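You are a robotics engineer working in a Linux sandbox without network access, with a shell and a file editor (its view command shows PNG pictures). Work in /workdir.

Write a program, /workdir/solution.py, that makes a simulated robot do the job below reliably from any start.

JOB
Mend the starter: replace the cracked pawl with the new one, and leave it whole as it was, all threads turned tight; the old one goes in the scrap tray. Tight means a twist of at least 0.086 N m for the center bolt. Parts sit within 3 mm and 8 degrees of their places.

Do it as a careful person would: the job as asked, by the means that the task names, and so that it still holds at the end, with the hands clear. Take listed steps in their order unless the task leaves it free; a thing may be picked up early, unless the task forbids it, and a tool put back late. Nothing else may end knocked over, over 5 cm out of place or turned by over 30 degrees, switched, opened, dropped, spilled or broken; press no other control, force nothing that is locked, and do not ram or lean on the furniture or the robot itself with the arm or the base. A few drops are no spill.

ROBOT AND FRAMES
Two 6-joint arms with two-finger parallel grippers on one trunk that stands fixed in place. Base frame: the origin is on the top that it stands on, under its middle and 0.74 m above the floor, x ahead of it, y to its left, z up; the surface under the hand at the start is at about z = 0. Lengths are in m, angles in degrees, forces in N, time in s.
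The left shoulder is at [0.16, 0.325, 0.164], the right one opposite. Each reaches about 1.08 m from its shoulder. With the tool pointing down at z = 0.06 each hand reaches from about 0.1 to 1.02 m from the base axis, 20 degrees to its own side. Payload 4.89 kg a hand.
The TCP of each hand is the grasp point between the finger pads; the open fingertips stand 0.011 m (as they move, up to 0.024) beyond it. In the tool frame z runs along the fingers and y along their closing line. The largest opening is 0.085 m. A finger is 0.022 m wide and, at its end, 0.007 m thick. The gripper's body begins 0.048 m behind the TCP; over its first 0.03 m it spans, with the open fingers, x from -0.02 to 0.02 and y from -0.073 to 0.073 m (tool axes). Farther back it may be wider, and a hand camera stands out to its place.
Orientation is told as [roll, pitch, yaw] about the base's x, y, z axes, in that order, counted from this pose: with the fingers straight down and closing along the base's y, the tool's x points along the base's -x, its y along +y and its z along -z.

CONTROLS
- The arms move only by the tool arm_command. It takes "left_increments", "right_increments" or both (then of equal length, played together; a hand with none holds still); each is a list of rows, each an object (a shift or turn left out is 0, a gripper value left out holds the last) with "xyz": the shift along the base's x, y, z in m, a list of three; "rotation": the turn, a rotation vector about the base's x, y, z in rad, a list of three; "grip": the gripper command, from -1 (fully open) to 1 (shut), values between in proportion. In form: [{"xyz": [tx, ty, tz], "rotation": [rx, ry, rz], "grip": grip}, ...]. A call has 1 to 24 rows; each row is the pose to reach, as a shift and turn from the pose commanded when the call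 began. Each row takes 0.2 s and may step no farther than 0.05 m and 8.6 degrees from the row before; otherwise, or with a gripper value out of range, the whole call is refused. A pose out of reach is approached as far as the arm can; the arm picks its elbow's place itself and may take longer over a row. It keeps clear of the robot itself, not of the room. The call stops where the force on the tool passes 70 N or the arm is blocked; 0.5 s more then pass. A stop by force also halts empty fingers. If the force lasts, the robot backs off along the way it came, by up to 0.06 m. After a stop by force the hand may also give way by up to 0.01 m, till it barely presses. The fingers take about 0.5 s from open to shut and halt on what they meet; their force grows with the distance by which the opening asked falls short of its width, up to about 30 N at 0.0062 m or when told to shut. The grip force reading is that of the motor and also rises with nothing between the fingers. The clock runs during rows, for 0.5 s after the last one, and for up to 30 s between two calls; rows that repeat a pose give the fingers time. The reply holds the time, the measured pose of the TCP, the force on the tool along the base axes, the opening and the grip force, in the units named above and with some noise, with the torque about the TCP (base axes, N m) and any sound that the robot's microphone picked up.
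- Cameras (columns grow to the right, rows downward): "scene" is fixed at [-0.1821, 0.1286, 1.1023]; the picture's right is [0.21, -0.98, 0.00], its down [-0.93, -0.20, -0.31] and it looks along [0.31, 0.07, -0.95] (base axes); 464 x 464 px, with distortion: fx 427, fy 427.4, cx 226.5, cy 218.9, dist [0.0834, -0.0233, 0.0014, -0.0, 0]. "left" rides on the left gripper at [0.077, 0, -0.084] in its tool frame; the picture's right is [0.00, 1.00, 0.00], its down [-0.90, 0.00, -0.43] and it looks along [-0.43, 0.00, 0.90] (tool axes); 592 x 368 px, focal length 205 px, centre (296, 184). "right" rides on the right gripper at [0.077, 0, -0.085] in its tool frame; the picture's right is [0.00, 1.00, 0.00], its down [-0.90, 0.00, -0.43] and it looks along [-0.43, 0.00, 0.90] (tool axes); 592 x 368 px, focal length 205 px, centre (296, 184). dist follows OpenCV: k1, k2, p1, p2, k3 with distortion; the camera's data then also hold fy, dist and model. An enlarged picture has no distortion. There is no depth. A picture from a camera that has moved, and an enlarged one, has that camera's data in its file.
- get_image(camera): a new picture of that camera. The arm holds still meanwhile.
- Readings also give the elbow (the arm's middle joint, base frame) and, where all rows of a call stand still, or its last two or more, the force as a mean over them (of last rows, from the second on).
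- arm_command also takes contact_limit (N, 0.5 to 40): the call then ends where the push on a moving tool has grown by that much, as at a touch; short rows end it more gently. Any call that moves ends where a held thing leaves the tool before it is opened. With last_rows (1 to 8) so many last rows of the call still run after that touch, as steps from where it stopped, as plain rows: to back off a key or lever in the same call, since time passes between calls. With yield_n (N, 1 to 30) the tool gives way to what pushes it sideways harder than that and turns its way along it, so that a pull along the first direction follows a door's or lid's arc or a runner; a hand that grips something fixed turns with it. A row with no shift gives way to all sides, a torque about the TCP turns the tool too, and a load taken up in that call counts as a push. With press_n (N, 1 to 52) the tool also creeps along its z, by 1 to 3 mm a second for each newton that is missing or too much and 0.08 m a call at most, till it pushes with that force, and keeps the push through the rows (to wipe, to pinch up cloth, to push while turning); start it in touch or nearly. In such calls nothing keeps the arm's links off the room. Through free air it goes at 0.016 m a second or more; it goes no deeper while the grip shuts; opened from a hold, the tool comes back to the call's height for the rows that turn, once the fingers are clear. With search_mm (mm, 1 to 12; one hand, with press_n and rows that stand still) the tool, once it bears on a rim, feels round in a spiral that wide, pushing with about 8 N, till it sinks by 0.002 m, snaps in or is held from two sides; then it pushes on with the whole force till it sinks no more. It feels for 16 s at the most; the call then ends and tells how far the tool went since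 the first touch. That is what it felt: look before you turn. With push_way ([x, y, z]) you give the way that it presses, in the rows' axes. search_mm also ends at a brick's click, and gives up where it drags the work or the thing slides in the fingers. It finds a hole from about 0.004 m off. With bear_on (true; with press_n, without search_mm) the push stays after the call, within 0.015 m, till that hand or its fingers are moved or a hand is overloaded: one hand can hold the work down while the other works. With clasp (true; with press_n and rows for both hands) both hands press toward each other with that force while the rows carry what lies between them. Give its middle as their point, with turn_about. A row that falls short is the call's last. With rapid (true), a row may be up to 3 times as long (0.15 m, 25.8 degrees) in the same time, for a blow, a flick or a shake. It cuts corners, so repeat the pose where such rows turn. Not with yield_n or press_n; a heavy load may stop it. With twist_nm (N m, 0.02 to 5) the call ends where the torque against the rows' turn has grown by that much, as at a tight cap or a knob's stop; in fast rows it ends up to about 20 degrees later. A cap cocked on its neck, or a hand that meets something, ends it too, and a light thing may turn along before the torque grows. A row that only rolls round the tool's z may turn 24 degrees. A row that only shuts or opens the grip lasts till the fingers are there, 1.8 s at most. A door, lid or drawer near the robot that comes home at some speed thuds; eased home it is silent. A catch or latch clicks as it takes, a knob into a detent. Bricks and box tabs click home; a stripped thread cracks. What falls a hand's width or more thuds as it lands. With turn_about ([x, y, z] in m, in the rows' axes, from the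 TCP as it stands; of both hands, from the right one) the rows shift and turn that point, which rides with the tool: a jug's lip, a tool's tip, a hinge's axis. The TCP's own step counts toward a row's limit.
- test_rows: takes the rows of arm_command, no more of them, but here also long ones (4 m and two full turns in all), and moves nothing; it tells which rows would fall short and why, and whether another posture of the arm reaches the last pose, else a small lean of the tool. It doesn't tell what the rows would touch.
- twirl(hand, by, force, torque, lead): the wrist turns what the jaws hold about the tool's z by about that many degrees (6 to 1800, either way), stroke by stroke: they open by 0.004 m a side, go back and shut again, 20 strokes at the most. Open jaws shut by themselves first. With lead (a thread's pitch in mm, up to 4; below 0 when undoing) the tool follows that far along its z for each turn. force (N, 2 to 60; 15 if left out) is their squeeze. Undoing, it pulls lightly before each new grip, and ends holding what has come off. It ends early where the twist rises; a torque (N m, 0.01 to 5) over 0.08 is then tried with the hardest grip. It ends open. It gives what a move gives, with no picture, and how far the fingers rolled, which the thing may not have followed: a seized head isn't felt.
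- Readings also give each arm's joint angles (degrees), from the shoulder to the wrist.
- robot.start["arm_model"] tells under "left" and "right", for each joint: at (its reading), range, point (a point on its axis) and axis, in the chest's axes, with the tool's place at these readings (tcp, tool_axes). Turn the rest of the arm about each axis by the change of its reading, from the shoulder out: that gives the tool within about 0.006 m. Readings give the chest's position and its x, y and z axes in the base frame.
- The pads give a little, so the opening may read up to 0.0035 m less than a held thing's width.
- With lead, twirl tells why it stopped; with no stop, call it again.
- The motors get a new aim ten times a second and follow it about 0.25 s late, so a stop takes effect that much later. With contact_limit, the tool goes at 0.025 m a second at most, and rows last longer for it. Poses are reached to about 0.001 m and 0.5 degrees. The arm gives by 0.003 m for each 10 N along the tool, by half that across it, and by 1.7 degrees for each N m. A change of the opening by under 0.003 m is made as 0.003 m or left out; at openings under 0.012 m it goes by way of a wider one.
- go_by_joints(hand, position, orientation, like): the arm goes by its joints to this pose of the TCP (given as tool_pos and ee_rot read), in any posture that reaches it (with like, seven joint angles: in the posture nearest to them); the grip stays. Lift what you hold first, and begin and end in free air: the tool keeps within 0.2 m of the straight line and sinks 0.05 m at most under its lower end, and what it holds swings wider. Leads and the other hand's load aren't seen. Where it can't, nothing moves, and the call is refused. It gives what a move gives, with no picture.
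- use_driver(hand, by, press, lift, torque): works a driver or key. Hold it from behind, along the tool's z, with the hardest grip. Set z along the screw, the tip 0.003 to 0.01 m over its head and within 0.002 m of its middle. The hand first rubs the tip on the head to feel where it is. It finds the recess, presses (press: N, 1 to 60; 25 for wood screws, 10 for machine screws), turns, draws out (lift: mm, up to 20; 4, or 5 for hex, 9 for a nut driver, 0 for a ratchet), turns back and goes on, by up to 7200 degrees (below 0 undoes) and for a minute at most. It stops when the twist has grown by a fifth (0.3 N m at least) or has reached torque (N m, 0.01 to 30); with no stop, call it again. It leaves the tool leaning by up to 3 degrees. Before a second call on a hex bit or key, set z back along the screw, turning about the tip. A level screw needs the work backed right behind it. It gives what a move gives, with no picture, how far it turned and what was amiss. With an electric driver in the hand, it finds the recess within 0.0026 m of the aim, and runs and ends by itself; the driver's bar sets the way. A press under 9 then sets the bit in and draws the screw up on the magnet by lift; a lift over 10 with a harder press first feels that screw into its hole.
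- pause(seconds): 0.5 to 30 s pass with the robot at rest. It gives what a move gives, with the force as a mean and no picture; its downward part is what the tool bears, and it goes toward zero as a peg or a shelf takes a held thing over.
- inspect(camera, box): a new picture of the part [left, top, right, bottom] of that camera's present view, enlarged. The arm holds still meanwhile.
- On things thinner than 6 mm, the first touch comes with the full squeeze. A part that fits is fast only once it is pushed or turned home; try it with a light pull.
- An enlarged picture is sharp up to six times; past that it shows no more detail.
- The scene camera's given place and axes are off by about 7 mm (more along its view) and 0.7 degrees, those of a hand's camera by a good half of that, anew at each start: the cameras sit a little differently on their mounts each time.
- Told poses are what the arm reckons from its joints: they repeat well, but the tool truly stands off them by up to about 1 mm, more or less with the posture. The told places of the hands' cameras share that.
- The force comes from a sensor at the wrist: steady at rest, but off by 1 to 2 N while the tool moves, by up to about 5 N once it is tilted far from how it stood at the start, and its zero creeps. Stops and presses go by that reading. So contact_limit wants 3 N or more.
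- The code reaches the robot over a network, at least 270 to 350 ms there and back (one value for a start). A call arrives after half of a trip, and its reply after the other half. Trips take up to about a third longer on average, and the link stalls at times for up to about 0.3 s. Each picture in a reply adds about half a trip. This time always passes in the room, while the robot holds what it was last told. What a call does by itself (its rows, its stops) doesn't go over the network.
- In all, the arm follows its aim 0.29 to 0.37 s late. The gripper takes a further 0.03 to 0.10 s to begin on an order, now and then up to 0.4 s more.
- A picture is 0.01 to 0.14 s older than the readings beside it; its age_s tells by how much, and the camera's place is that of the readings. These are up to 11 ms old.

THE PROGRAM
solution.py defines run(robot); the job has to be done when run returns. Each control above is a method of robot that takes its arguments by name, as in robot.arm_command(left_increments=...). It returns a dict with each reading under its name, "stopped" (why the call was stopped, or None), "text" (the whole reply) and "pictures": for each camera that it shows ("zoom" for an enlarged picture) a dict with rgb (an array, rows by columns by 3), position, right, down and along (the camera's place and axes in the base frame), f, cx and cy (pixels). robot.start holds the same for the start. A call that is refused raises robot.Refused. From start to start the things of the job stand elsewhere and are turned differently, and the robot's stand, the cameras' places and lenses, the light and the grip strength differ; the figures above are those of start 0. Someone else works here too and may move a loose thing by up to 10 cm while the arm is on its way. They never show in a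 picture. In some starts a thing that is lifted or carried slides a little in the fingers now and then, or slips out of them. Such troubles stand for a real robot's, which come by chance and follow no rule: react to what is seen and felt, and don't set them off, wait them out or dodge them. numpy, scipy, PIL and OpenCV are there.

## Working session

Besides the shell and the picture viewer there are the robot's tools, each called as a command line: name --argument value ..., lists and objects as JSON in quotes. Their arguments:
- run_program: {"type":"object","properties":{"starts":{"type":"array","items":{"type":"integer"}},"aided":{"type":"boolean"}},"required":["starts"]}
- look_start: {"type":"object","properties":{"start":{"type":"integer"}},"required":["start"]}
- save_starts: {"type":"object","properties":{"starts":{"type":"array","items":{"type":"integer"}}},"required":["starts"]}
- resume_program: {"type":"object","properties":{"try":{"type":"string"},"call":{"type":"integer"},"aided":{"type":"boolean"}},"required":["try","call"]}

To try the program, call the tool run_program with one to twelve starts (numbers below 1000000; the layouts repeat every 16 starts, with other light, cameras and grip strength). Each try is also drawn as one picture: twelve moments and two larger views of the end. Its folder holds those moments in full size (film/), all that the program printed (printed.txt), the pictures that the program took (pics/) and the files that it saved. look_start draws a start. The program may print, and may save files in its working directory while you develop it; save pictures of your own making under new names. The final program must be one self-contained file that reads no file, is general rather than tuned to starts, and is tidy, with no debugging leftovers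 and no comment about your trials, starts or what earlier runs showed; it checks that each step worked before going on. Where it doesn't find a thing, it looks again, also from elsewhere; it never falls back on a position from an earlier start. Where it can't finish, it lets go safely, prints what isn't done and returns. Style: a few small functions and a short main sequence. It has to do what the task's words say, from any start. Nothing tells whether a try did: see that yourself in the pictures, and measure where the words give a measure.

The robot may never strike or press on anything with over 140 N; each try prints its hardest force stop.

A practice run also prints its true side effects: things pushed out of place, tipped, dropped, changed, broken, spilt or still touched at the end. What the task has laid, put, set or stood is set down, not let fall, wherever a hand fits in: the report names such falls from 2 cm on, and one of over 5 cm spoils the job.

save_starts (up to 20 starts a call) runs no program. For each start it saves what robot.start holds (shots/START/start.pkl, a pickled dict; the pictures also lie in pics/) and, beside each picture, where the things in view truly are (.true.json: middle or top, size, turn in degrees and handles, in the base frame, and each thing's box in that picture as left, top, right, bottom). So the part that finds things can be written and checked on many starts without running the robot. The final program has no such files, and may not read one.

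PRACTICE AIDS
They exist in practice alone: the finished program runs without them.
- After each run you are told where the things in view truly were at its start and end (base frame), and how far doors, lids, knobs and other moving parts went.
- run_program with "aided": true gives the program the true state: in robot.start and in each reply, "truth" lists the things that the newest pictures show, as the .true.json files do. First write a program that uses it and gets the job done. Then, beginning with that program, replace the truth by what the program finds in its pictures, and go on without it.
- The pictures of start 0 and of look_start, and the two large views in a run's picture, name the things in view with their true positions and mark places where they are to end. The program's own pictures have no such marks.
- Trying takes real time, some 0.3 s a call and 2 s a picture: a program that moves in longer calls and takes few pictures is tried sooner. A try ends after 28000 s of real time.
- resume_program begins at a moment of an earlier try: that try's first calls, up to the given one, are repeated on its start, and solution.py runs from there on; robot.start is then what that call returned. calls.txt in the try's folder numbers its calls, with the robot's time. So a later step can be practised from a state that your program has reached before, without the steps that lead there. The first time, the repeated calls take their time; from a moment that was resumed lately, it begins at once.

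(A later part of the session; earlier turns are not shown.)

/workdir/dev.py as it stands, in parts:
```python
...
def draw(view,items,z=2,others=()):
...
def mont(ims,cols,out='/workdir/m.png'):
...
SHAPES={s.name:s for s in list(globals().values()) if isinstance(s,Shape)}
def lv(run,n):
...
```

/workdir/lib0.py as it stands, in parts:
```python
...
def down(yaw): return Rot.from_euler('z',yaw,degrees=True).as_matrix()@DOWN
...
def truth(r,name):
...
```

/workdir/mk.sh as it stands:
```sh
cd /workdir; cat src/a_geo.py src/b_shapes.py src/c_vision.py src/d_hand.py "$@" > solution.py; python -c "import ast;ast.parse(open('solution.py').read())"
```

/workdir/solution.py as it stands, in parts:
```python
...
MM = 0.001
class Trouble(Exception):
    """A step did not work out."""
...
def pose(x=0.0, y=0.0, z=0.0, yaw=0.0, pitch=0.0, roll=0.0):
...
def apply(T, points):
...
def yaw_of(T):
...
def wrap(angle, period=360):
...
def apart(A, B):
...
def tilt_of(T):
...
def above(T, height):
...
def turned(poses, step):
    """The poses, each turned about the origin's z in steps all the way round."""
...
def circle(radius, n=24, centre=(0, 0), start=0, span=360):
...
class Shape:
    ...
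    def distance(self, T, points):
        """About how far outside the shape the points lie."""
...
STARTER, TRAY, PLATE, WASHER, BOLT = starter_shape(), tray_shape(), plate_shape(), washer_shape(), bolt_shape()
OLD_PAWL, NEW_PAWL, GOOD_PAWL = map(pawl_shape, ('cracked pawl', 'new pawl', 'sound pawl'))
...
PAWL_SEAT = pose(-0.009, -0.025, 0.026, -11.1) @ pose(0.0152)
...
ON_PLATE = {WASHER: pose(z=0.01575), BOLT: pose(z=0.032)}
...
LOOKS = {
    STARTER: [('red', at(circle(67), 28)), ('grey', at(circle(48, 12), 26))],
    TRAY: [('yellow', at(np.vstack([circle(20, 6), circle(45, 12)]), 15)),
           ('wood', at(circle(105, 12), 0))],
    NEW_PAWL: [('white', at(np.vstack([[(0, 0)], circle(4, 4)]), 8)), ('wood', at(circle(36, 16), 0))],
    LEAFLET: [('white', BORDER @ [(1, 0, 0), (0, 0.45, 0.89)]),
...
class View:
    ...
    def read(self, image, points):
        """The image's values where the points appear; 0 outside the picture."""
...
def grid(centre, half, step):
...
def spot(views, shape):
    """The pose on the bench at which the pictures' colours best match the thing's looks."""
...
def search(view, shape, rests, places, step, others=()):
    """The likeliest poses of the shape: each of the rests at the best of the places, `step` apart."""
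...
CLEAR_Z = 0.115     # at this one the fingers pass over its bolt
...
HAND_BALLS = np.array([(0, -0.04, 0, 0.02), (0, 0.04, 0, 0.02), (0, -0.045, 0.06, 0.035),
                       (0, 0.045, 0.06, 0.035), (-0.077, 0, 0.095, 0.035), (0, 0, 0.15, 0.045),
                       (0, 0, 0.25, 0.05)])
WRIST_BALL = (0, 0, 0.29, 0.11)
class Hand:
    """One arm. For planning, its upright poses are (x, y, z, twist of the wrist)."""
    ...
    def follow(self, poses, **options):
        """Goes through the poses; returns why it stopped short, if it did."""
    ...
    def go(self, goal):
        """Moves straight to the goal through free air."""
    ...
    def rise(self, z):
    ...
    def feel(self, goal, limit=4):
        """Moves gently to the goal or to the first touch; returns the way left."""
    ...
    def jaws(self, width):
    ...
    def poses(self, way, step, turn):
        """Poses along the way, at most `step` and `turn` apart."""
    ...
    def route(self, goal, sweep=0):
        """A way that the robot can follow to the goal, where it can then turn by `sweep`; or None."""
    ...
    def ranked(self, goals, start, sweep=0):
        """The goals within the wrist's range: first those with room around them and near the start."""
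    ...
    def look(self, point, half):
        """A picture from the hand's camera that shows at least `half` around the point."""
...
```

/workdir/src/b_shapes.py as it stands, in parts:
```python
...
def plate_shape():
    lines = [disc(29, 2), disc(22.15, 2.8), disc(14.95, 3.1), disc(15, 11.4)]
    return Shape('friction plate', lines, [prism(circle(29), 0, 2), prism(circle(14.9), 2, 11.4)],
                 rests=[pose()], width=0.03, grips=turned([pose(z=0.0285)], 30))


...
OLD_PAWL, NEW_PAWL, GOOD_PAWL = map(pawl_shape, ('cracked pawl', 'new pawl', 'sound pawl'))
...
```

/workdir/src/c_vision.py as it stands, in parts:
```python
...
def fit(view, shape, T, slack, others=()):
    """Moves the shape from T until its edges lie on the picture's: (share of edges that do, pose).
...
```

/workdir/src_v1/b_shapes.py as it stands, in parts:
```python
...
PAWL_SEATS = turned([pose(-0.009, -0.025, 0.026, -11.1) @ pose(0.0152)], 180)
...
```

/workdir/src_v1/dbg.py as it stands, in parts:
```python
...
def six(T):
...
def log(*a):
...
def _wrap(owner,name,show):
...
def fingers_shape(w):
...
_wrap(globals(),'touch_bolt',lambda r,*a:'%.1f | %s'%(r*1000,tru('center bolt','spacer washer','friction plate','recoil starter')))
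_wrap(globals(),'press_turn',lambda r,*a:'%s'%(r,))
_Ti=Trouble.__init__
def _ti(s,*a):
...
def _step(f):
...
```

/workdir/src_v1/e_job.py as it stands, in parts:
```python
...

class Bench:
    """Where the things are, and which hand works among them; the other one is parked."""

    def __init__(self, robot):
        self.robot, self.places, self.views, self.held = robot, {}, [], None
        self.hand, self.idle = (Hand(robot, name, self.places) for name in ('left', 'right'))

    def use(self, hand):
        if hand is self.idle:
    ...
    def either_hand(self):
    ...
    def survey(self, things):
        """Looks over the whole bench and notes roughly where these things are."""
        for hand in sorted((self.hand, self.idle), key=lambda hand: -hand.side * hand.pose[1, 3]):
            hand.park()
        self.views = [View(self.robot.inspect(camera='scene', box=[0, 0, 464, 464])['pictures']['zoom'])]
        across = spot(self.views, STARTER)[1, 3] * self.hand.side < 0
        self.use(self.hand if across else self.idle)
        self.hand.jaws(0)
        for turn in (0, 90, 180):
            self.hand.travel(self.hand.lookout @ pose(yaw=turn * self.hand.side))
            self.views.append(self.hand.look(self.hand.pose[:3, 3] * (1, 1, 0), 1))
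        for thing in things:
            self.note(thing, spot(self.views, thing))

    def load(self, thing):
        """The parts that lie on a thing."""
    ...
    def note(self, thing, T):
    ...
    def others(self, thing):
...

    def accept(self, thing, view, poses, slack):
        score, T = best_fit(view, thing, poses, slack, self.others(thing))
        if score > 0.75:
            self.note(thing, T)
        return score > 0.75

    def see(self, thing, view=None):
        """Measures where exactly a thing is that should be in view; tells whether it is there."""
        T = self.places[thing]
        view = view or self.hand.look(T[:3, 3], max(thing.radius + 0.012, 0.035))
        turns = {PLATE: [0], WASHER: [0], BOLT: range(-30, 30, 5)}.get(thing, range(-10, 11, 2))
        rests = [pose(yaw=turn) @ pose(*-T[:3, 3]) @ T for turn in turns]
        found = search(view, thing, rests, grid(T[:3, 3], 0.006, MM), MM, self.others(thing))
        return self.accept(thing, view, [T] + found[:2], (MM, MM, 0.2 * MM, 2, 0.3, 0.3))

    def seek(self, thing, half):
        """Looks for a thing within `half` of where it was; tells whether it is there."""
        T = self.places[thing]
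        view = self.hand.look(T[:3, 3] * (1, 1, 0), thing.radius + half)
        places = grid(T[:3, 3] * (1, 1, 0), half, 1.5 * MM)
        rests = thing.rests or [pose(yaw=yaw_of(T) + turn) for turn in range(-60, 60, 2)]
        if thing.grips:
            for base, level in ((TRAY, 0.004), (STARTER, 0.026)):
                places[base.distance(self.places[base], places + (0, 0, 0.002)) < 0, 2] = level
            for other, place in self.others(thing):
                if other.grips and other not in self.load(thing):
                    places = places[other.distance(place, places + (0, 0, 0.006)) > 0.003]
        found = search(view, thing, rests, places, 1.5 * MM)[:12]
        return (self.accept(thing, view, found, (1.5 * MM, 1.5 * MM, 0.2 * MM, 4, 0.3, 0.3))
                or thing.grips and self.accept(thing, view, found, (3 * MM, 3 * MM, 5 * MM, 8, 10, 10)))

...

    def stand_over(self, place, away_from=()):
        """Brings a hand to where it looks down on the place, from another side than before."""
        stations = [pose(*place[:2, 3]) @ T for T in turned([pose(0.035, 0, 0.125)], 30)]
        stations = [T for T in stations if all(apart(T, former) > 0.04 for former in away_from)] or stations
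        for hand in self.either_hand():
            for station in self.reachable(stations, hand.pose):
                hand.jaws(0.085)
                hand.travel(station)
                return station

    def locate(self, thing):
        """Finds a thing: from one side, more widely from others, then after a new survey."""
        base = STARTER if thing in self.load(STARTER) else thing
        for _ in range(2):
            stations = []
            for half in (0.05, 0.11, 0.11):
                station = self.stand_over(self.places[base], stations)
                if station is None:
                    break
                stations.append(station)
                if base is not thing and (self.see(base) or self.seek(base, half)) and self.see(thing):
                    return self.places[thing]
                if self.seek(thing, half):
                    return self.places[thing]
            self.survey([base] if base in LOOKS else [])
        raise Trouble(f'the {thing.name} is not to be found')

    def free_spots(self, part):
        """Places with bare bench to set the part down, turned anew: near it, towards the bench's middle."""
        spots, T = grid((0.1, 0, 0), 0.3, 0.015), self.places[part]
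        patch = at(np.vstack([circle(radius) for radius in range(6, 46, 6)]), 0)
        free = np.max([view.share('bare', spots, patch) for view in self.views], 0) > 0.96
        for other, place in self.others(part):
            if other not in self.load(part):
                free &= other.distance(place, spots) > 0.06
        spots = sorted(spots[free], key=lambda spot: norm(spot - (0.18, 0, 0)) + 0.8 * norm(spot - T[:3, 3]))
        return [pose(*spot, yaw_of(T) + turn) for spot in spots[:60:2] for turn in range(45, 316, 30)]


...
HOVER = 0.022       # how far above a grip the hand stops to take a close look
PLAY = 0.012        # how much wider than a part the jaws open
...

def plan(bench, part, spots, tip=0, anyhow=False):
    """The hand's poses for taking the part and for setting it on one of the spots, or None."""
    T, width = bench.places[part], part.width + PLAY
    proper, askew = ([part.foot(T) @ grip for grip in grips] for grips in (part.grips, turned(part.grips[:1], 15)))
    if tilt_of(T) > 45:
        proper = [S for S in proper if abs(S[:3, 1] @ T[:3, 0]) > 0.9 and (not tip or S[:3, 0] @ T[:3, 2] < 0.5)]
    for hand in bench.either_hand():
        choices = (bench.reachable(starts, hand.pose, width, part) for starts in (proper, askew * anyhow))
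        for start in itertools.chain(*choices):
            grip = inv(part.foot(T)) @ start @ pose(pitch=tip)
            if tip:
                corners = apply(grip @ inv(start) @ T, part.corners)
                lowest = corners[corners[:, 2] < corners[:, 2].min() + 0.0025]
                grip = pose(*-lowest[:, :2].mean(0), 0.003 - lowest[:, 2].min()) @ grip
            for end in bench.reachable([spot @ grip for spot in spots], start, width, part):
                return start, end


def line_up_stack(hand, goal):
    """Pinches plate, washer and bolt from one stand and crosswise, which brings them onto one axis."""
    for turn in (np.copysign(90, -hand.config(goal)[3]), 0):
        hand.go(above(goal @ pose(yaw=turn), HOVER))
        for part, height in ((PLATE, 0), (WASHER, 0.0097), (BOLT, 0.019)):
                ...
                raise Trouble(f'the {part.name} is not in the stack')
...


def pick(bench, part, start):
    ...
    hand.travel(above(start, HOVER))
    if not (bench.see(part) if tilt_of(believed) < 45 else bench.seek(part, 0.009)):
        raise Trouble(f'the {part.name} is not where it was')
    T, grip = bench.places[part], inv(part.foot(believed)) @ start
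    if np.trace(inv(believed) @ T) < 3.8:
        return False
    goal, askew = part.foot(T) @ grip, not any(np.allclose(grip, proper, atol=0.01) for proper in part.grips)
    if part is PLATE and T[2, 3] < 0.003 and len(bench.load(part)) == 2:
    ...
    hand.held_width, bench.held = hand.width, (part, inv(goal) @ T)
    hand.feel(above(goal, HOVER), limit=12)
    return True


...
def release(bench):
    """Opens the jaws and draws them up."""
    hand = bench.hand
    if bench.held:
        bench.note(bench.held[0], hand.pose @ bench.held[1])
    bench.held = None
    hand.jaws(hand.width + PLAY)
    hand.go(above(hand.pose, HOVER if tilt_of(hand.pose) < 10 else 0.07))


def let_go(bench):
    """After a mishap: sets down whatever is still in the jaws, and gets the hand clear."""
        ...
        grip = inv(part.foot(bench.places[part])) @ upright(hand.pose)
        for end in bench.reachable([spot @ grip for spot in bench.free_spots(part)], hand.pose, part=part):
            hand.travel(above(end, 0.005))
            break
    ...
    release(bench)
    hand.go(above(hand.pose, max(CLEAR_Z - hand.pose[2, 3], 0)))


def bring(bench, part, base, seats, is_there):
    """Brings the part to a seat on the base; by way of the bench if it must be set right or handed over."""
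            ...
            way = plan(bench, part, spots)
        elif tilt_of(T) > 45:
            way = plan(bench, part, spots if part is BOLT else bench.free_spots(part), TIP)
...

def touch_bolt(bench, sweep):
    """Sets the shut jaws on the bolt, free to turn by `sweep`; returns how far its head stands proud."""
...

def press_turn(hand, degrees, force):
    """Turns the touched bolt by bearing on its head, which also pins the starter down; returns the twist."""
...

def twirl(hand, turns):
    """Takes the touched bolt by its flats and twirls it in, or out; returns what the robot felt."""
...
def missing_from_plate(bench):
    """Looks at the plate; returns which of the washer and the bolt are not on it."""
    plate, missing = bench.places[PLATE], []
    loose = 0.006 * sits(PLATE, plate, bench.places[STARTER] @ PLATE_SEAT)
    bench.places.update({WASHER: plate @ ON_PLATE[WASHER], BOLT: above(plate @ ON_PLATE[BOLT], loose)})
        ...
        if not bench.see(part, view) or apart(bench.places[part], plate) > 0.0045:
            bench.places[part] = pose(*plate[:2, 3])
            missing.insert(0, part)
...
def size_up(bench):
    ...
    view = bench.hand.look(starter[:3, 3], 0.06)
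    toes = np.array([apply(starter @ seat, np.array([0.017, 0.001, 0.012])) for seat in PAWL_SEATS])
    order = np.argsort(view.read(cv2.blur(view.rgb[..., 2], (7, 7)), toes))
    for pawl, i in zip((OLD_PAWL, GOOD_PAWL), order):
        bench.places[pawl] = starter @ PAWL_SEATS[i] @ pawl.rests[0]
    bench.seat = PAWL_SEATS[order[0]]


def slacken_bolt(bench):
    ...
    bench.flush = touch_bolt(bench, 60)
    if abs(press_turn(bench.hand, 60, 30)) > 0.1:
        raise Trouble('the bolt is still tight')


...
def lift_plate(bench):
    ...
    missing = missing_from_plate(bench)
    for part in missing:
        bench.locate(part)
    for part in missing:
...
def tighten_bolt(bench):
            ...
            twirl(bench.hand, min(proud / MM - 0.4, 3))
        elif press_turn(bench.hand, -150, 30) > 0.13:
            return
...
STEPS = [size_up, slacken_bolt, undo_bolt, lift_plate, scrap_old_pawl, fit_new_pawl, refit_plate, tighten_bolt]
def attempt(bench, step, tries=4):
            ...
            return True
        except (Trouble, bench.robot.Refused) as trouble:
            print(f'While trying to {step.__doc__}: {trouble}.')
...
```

```bash
cd /workdir; cat > ed.py <<'E'
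def edit(p,pairs):
    s=open(p).read()
    for a,b in pairs:
        assert s.count(a)==1,(a,s.count(a)); s=s.replace(a,b)
    open(p,'w').write(s)
def swap(p,a,b,new):
    s=open(p).read(); i=s.index(a); j=s.index(b,i+1); open(p,'w').write(s[:i]+new+s[j:])
E
python - <<'E'
from ed import *
p='src/e_job.py'
edit(p,[
('''        self.hand, self.idle = (Hand(robot, name, self.places) for name in ('left', 'right'))
''','''        self.hand, self.idle = (Hand(robot, name, self.places) for name in ('left', 'right'))
        self.mishaps = []               # where the hand was each time that something went wrong
'''),
('''            self.note(thing, spot(self.views, thing))
''','''            self.note(thing, spot(self.views, thing) @ pose(yaw=yaw_of(self.places.get(thing, pose()))))
'''),
])
swap(p,'    def seek(','    def stand_over(','''    def seek(self, thing, centre, half):
        """Looks for a thing within `half` of the centre; tells whether it is there."""
        view = self.hand.look(centre[:3, 3] * (1, 1, 0), thing.radius + half)
        places = grid(centre[:3, 3] * (1, 1, 0), half, 1.5 * MM)
        rests = thing.rests or [pose(yaw=yaw_of(self.places[thing]) + turn) for turn in range(-60, 60, 2)]
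        if thing.grips:
            for base, level in ((TRAY, 0.004), (STARTER, 0.026)):
                places[base.distance(self.places[base], places + (0, 0, 0.002)) < 0, 2] = level
            for other, place in self.others(thing):
                if other not in ON_PLATE:
                    places = places[other.distance(place, places + (0, 0, 0.007)) > 0.002]
        found = search(view, thing, rests, places, 1.5 * MM)[:12] if len(places) else []
        found += [self.places[PLATE] @ ON_PLATE[thing] if thing in ON_PLATE else self.places[thing]]
        return (self.accept(thing, view, found, (1.5 * MM, 1.5 * MM, 0.2 * MM, 4, 0.3, 0.3))
                or thing.grips and self.accept(thing, view, found, (3 * MM, 3 * MM, 5 * MM, 8, 10, 10)))

    def reachable(self, goals, start, widths=(0.085,), part=None, sweep=0):
        """Those poses, the easiest first, that the working hand can get to without meeting a thing."""
        shapes = [fingers_shape(width) for width in widths]
        points = np.vstack([points for fingers in shapes for points in (fingers.points[::3], fingers.corners)])
        balls = np.vstack([np.c_[points, np.full(len(points), MM)], HAND_BALLS[2:], WRIST_BALL])
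        free = (T for T in self.hand.ranked(goals, start, sweep)
                if all((other.distance(place, apply(T, balls[:, :3])) > balls[:, 3]).all()
                       for other, place in self.others(part)))
        return (T for T in itertools.islice(free, 8) if self.hand.route(T, sweep) is not None)

''')
swap(p,'    def locate(','    def free_spots(','''    def locate(self, thing):
        """Finds a thing: from one side, more widely from others, then round about, then after a survey."""
        base = STARTER if thing in self.load(STARTER) else thing
        for _ in range(2):
            stations, ring = [], [] if base in LOOKS else circle(0.17, 6)
            for shift, half in [((0, 0), 0.05), ((0, 0), 0.11), ((0, 0), 0.11)] + [(xy, 0.1) for xy in ring]:
                centre = pose(*shift) @ self.places[base]
                station = self.stand_over(centre, stations)
                if station is None:
                    continue
                stations.append(station)
                if base is not thing and (self.see(base) or self.seek(base, centre, half)) and self.see(thing):
                    return self.places[thing]
                if self.seek(thing, pose(*shift) @ self.places[thing], half):
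                    return self.places[thing]
            self.survey([base] if base in LOOKS else [])
        raise Trouble(f'the {thing.name} is not to be found')

''')
swap(p,'def plan(','def line_up_stack(','''def plan(bench, part, spots, tip=0, anyhow=False):
    """The hand's poses for taking the part and for setting it on one of the spots, or None."""
    T, foot = bench.places[part], part.foot(bench.places[part])
    proper, askew = ([foot @ grip for grip in grips] for grips in (part.grips, turned(part.grips[:1], 15)))
    if tilt_of(T) > 32:
        proper = [S for S in proper if abs(S[:3, 1] @ T[:3, 0]) > 0.9 and (not tip or S[:3, 0] @ T[:3, 2] < 0.5)]
    widths = [part.width + PLAY, part.width]
    for hand in bench.either_hand():
        near = hand.pose @ pose(yaw=50 * len(bench.mishaps))
        for start in itertools.chain(bench.reachable(proper, near, widths, part),
                                     bench.reachable(askew * anyhow, near, widths + [0.025, 0.01], part)):
            grip = inv(foot) @ start @ pose(pitch=tip)
            if tip:
                corners = apply(grip @ inv(start) @ T, part.corners)
                lowest = corners[corners[:, 2] < corners[:, 2].min() + 0.0025]
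                grip = pose(*-lowest[:, :2].mean(0), 0.003 - lowest[:, 2].min()) @ grip
            for end in bench.reachable([spot @ grip for spot in spots], start, widths, part):
                return start, end


''')
edit(p,[
("bench.see(part) if tilt_of(believed) < 45 else bench.seek(part, 0.009)","tilt_of(believed) < 32 and bench.see(part) or bench.seek(part, believed, 0.009)"),
("    if np.trace(inv(believed) @ T) < 3.8:\n        return False\n",
 "    if believed[:3, 2] @ T[:3, 2] < 0.9 or part is not WASHER and believed[:3, 0] @ T[:3, 0] < 0.9:\n        return False\n"),
('''    hand.feel(above(goal, HOVER), limit=12)
''','''    if part is BOLT and apart(T, bench.places[WASHER]) < 0.04:
        goal = pose(*T[:2, 2] * 0.025, 0.001) @ goal
        hand.feel(goal)
    hand.feel(above(goal, HOVER), limit=12)
'''),
('''    hand = bench.hand
    if hand.held_width:
''','''    hand = bench.hand
    bench.mishaps.append(hand.pose)
    hand.note(bench.robot.pause(seconds=1))
    if hand.held_width:
'''),
("    hand.go(above(hand.pose, max(CLEAR_Z - hand.pose[2, 3], 0)))","    hand.rise(CLEAR_Z)"),
("hand.pose, part=part):","hand.pose, [hand.width], part):"),
("        elif tilt_of(T) > 45:","        elif tilt_of(T) > 32:"),
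("bench.places[part] = pose(*plate[:2, 3])","bench.places[part] = pose(*[bench.places[STARTER], *bench.mishaps][-1][:2, 3], -1)"),
('''    for part in missing:
        seat =''','''    if len(missing) == 2:
        bring(bench, BOLT, None, [], lambda T: apart(T, bench.places[WASHER]) > 0.04)
    for part in missing:
        seat ='''),
('''    toes = np.array([apply(starter @ seat, np.array([0.017, 0.001, 0.012])) for seat in PAWL_SEATS])
    order = np.argsort(view.read(cv2.blur(view.rgb[..., 2], (7, 7)), toes))
    for pawl, i in zip((OLD_PAWL, GOOD_PAWL), order):
        bench.places[pawl] = starter @ PAWL_SEATS[i] @ pawl.rests[0]
    bench.seat = PAWL_SEATS[order[0]]
''','''    seats = turned([PAWL_SEAT], 60)
    toes = np.array([apply(starter @ seat, np.array([0.017, 0.001, 0.012])) for seat in seats])
    whitest = seats[view.read(cv2.blur(view.rgb[..., 2], (7, 7)), toes).argmax()]
    bench.seat = pose(yaw=180) @ whitest
    for pawl, seat in ((GOOD_PAWL, whitest), (OLD_PAWL, bench.seat)):
        bench.places[pawl] = starter @ seat @ pawl.rests[0]
'''),
])
swap(p,'def press_turn(','def twirl(','''def press_turn(hand, degrees):
    """Turns the touched bolt by bearing on its head, which also pins the starter down.

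    The fingertips slip before the thread is strained. Returns how far the wrist turned till the twist was tight.
    """
    start, press = hand.aim, {'press_n': 30, 'bear_on': True}
    hand.follow([hand.aim] * 14, **press)
    hand.follow([hand.aim @ pose(yaw=yaw) for yaw in np.linspace(0, degrees, 22)], twist_nm=TIGHT, **press)
    free = wrap(yaw_of(hand.pose) - yaw_of(start))
    if abs(degrees - free) > 10:
        hand.follow([hand.aim @ pose(yaw=yaw) for yaw in np.linspace(0, degrees - free, 22)], **press)
    hand.go(above(start @ pose(yaw=degrees), 0.025))
    return abs(free)


''')
edit(p,[
("def touch_bolt(","TIGHT = 0.12        # N m, with a margin\n\n\ndef touch_bolt("),
('''    if abs(press_turn(bench.hand, 60, 30)) > 0.1:
        raise Trouble('the bolt is still tight')
''','''    press_turn(bench.hand, 60)
'''),
("press_turn(bench.hand, -150, 30) > 0.13","press_turn(bench.hand, -150) < 30"),
])
E
cat > e10.py <<'E'
import random
DROP=[None]
_travel=Hand.travel
def _t(h,goal):
    if DROP[0] is not None and h.held_width and abs(h.held_width-0.03)<0.002:
        f,DROP[0]=DROP[0],None
        ps=h.poses(h.route(goal)[:-1],0.025,7.5); ps=[p for p in ps if p[2,3]>0.09]
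        h.follow(ps[:max(1,int(f*len(ps)+0.5))]); log('DROP at',six(h.pose),'from starter %.0f'%(1000*apart(h.pose,h.places[STARTER])))
        h.jaws(0.036); h.robot.pause(seconds=1); h.jaws(0); h.look(h.pose[:3,3],1)
        raise Trouble('injected')
    return _travel(h,goal)
Hand.travel=_t
def exp(robot):
    random.seed(int(robot.start['right_tool_pos'][0]*1e4)+int(robot.start['pictures']['scene']['rgb'].sum()))
    bench=Bench(robot); attempt(bench,STEPS[0])
    touch_bolt(bench,-180); a=press_turn(bench.hand,-40)
    touch_bolt(bench,180); b=press_turn(bench.hand,110)
    touch_bolt(bench,-180); c=press_turn(bench.hand,-150)
    touch_bolt(bench,-180); d=press_turn(bench.hand,-150)
    print('tight %.0f undo %.0f loose %.0f tight %.0f'%(a,b,c,d))
    touch_bolt(bench,180); press_turn(bench.hand,150)
    for s in STEPS[1:3]: attempt(bench,s)
    for s in [STEPS[3],STEPS[6],STEPS[3]]:
        if SPY.last['clock']>900: break
        DROP[0]=random.random(); ok=attempt(bench,s); print(s.__name__,ok,SPY.last['clock'])
        if not ok: break
E
sed -i "s/        except (Trouble, bench.robot.Refused) as trouble:/&/" src/e_job.py
python - <<'E'
from ed import *
edit('/workdir/src/dbg.py',[("_Ti=Trouble","""_at=attempt
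def attempt(bench,step,tries=4):
    import io
    with contextlib.redirect_stdout(io.StringIO()) as f: r=_at(bench,step,tries)
    t=f.getvalue()
    if t: print(step.__name__+':','|'.join(l.split(': ')[-1][:34] for l in t.strip().split('\\n')))
    return r
_Ti=Trouble"""),
("_wrap(globals(),'press_turn',lambda r,*a:'%s'%(r,))","_wrap(globals(),'press_turn',lambda r,*a:'%.0f'%(r,))\n_wrap(globals(),'plan',lambda r,b,part,spots,*a,**k:'%s %s %s %s'%(part.name,a,k,r and (six(r[0]),six(r[1]))))"),
])
E
sh mk.sh src/e_job.py src/dbg.py e10.py; python -c "import solution"; python -m pyflakes solution.py 2>/dev/null | head
```

```text
(no output)
```

```bash
cd /workdir; python - <<'E'
from ed import *
p='src/e_job.py'
swap(p,'    def accept(','    def see(','''    def accept(self, thing, view, poses, *slacks):
        """Notes the pose that fits the picture, if one does; a later slack has to give a clearly better fit."""
        fits = [best_fit(view, thing, poses, slack, self.others(thing)) for slack in slacks]
        score, T = fits[np.argmax([score - 0.1 * i for i, (score, _) in enumerate(fits)])]
        if score > 0.75:
            self.note(thing, T)
        return score > 0.75

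''')
swap(p,'''        if thing.grips:
            for base, level''','    def reachable(','''        if not thing.grips:
            return self.accept(thing, view, search(view, thing, rests, places, 1.5 * MM)[:6], FLAT)
        for base, level in ((TRAY, 0.004), (STARTER, 0.026)):
            places[base.distance(self.places[base], places + (0, 0, 0.002)) < 0, 2] = level
        for other, place in self.others(thing):
            if thing is not PLATE and other not in ON_PLATE:
                places = places[other.distance(place, places + (0, 0, 0.007)) > 0.002]
        found = search(view, thing, rests, places, 1.5 * MM)[:12] if len(places) else []
        found.append(self.places[PLATE] @ ON_PLATE[thing] if thing in ON_PLATE else self.places[thing])
        return self.accept(thing, view, found, FLAT, LEANING)

''')
edit(p,[("class Bench:",'''FLAT = (1.5 * MM, 1.5 * MM, 0.2 * MM, 4, 0.3, 0.3)      # how far a first guess may be off
LEANING = (3 * MM, 3 * MM, 5 * MM, 8, 10, 10)


class Bench:'''),
("    plate, missing = bench.places[PLATE], []\n","    plate, before, missing = bench.places[PLATE], dict(bench.places), []\n"),
("            bench.places[part] = pose(*[bench.places[STARTER], *bench.mishaps][-1][:2, 3], -1)\n",
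 "            lost = pose(*[bench.places[STARTER], *bench.mishaps][-1][:2, 3], -1)\n            bench.places[part] = before[part] if apart(before[part], plate) > 0.012 else lost\n"),
])
edit('src/b_shapes.py',[("rests=[pose()], width=0.03, grips","rests=[pose(), pose(z=0.012)] + turned([pose(z=0.007, roll=15)], 40),\n                 width=0.03, grips")])
E
sh mk.sh src/e_job.py src/dbg.py e10.py; python -c "import solution"; cat > off.py <<'E'
from dev import *
exec(open('/workdir/src/e_job.py').read())
NAMES={STARTER:'recoil starter',TRAY:'scrap tray',PLATE:'friction plate',OLD_PAWL:'cracked pawl',NEW_PAWL:'new pawl',GOOD_PAWL:'starter pawl',BOLT:'center bolt',WASHER:'spacer washer'}
class FH:
    def __init__(s,v): s.v=v
    def look(s,*a): return s.v
def fake(run,n):
    v,d=lv(run,n); b=Bench.__new__(Bench); b.places=dict(d['others']); b.places[SHAPES[d['shape']]]=d['T']; b.hand=FH(v); b.mishaps=[]
    return b,v,d
def tru(d,s):
    t=d['truth'].get(NAMES[s]); return t and (np.round(np.array(t['centre'])*1000).tolist(),t['yaw'],t['tilt'])
_bf=best_fit; LAST=[]
def best_fit(*a):
    r=_bf(*a); LAST.append(round(float(r[0]),2)); return r
E
cat > t13.py <<'E'
from off import *
import off
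ims=[]
for n in (30,34):
    b,v,d=fake('028_start44',n)
    for p in (WASHER,BOLT): b.places[p]=pose(*b.places[STARTER][:2,3],-1)
    for p in (PLATE,WASHER,BOLT):
        t=time.time(); LAST.clear(); ok=b.seek(p,b.places[STARTER],0.05); print(p.name,ok,LAST,six(b.places[p]),round(tilt_of(b.places[p])),tru(d,p),round(time.time()-t,1))
    ims.append(draw(v,[(p,b.places[p]) for p in (PLATE,WASHER,BOLT)],2)[:,200:1000])
mont(ims,2)
E
python t13.py
```

```text
friction plate True [0.98, 1.0] [ 155.56 -111.82   32.87  162.08    0.03   14.94] 15 ([155.0, -111.0, 38.0], -20.0, 14) 0.9
spacer washer True [0.97, 1.0] [ 132.   -117.77   36.47  -79.28   -0.     90.35] 90 ([171.0, -164.0, 37.0], 58.0, 117) 1.6
center bolt True [0.82, 0.86] [ 173.53 -165.55   37.98 -153.36   -0.02   75.02] 75 ([177.0, -172.0, 36.0], 1.0, 104) 2.1
friction plate True [0.98, 1.0] [ 155.99 -111.5    30.96    1.08    3.47  -12.82] 13 ([156.0, -111.0, 38.0], -19.0, 14) 0.9
spacer washer True [0.89, 0.86] [ 172.7  -156.65   36.43  -95.91    0.     90.13] 90 ([171.0, -164.0, 37.0], 58.0, 117) 0.9
center bolt True [0.68, 0.87] [ 145.72 -143.31   30.81  -58.43    9.01   69.66] 70 ([177.0, -172.0, 36.0], 1.0, 104) 1.3
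```

View /workdir/m.png

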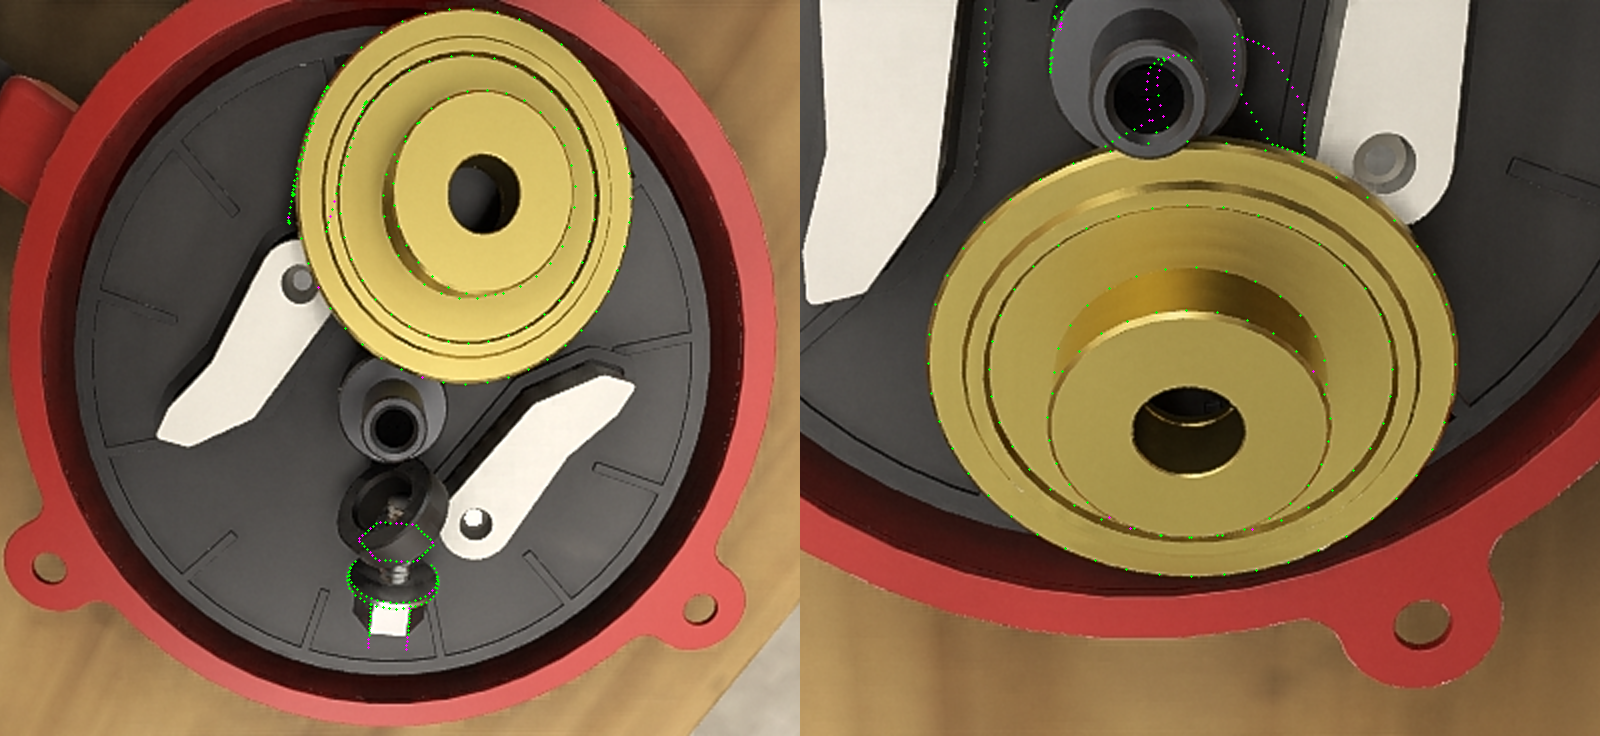

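```bash
cd /workdir; cat > e10.py <<'E'
import random
DROP=[None]
_travel=Hand.travel
class Dropped(Exception): pass
def _t(h,goal):
    if DROP[0] is not None and h.held_width and abs(h.held_width-0.03)<0.002:
        f,DROP[0]=DROP[0],None
        way=h.route(goal); ps=h.poses(way[:-1],0.025,7.5); S=h.places[STARTER]
        i=min(range(len(ps)),key=lambda i:abs(apart(ps[i],S)-f)+(ps[i][2,3]<0.09))
        h.follow(ps[:i+1]); print('drop %.0f'%(1000*apart(h.pose,S)),end=' ')
        h.jaws(0.036); h.robot.pause(seconds=1); h.jaws(0)
        raise Dropped()
    return _travel(h,goal)
Hand.travel=_t
def snap(bench,centre,tag):
    st=[]; out=[]
    for i in range(3):
        s=bench.stand_over(centre,st)
        if s is None: continue
        st.append(s)
        for half in (0.065,0.2):
            v=bench.hand.look(centre[:3,3]*(1,1,0),half)
            out.append(dict(rgb=cv2.imencode('.png',v.rgb.astype('uint8'))[1],camera=v.camera,matrix=v.matrix,focus=v.focus,screens=[(s.w,T) for s,T in v.screens],half=half))
    _pickle.dump(dict(views=out,places={s.name:T for s,T in bench.places.items()},truth=dict(SPY.truth),centre=centre),open('snap_%s.pkl'%tag,'wb'))
def exp(robot):
    random.seed(int(robot.start['pictures']['scene']['rgb'].sum()))
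    bench=Bench(robot); attempt(bench,STEPS[0])
    touch_bolt(bench,-60); a=press_turn(bench.hand,-40)
    touch_bolt(bench,180); b=press_turn(bench.hand,110)
    touch_bolt(bench,-180); c=press_turn(bench.hand,-150)
    touch_bolt(bench,-180); d=press_turn(bench.hand,-150)
    print('tight %.0f undo %.0f loose %.0f tight %.0f'%(a,b,c,d))
    touch_bolt(bench,180); press_turn(bench.hand,150)
    for s in STEPS[1:3]: attempt(bench,s)
    DROP[0]=random.uniform(0.0,0.11)
    try: attempt(bench,STEPS[3])
    except Dropped: pass
    let_go(bench); bench.hand.look(bench.hand.pose[:3,3],1)
    _step(lambda b:0)(bench)
    print(tru('friction plate','spacer washer','center bolt'))
    c=np.mean([SPY.truth[n]['centre'] for n in ('spacer washer','center bolt')],0)
    snap(bench,pose(*c[:2]),'0')
E
sh mk.sh src/e_job.py src/dbg.py e10.py; python -c "import solution"; python - <<'E'
import pickle
print(pickle.load(open('/workdir/runs/028_start44/v034.pkl','rb'))['truth']['center bolt'])
E
```

```text
{'name': 'center bolt', 'centre': [0.177, -0.172, 0.036], 'size': [0.018, 0.018, 0.028], 'yaw': 1.0, 'tilt': 104, 'foot_top_z': [0.021, 0.051]}
```

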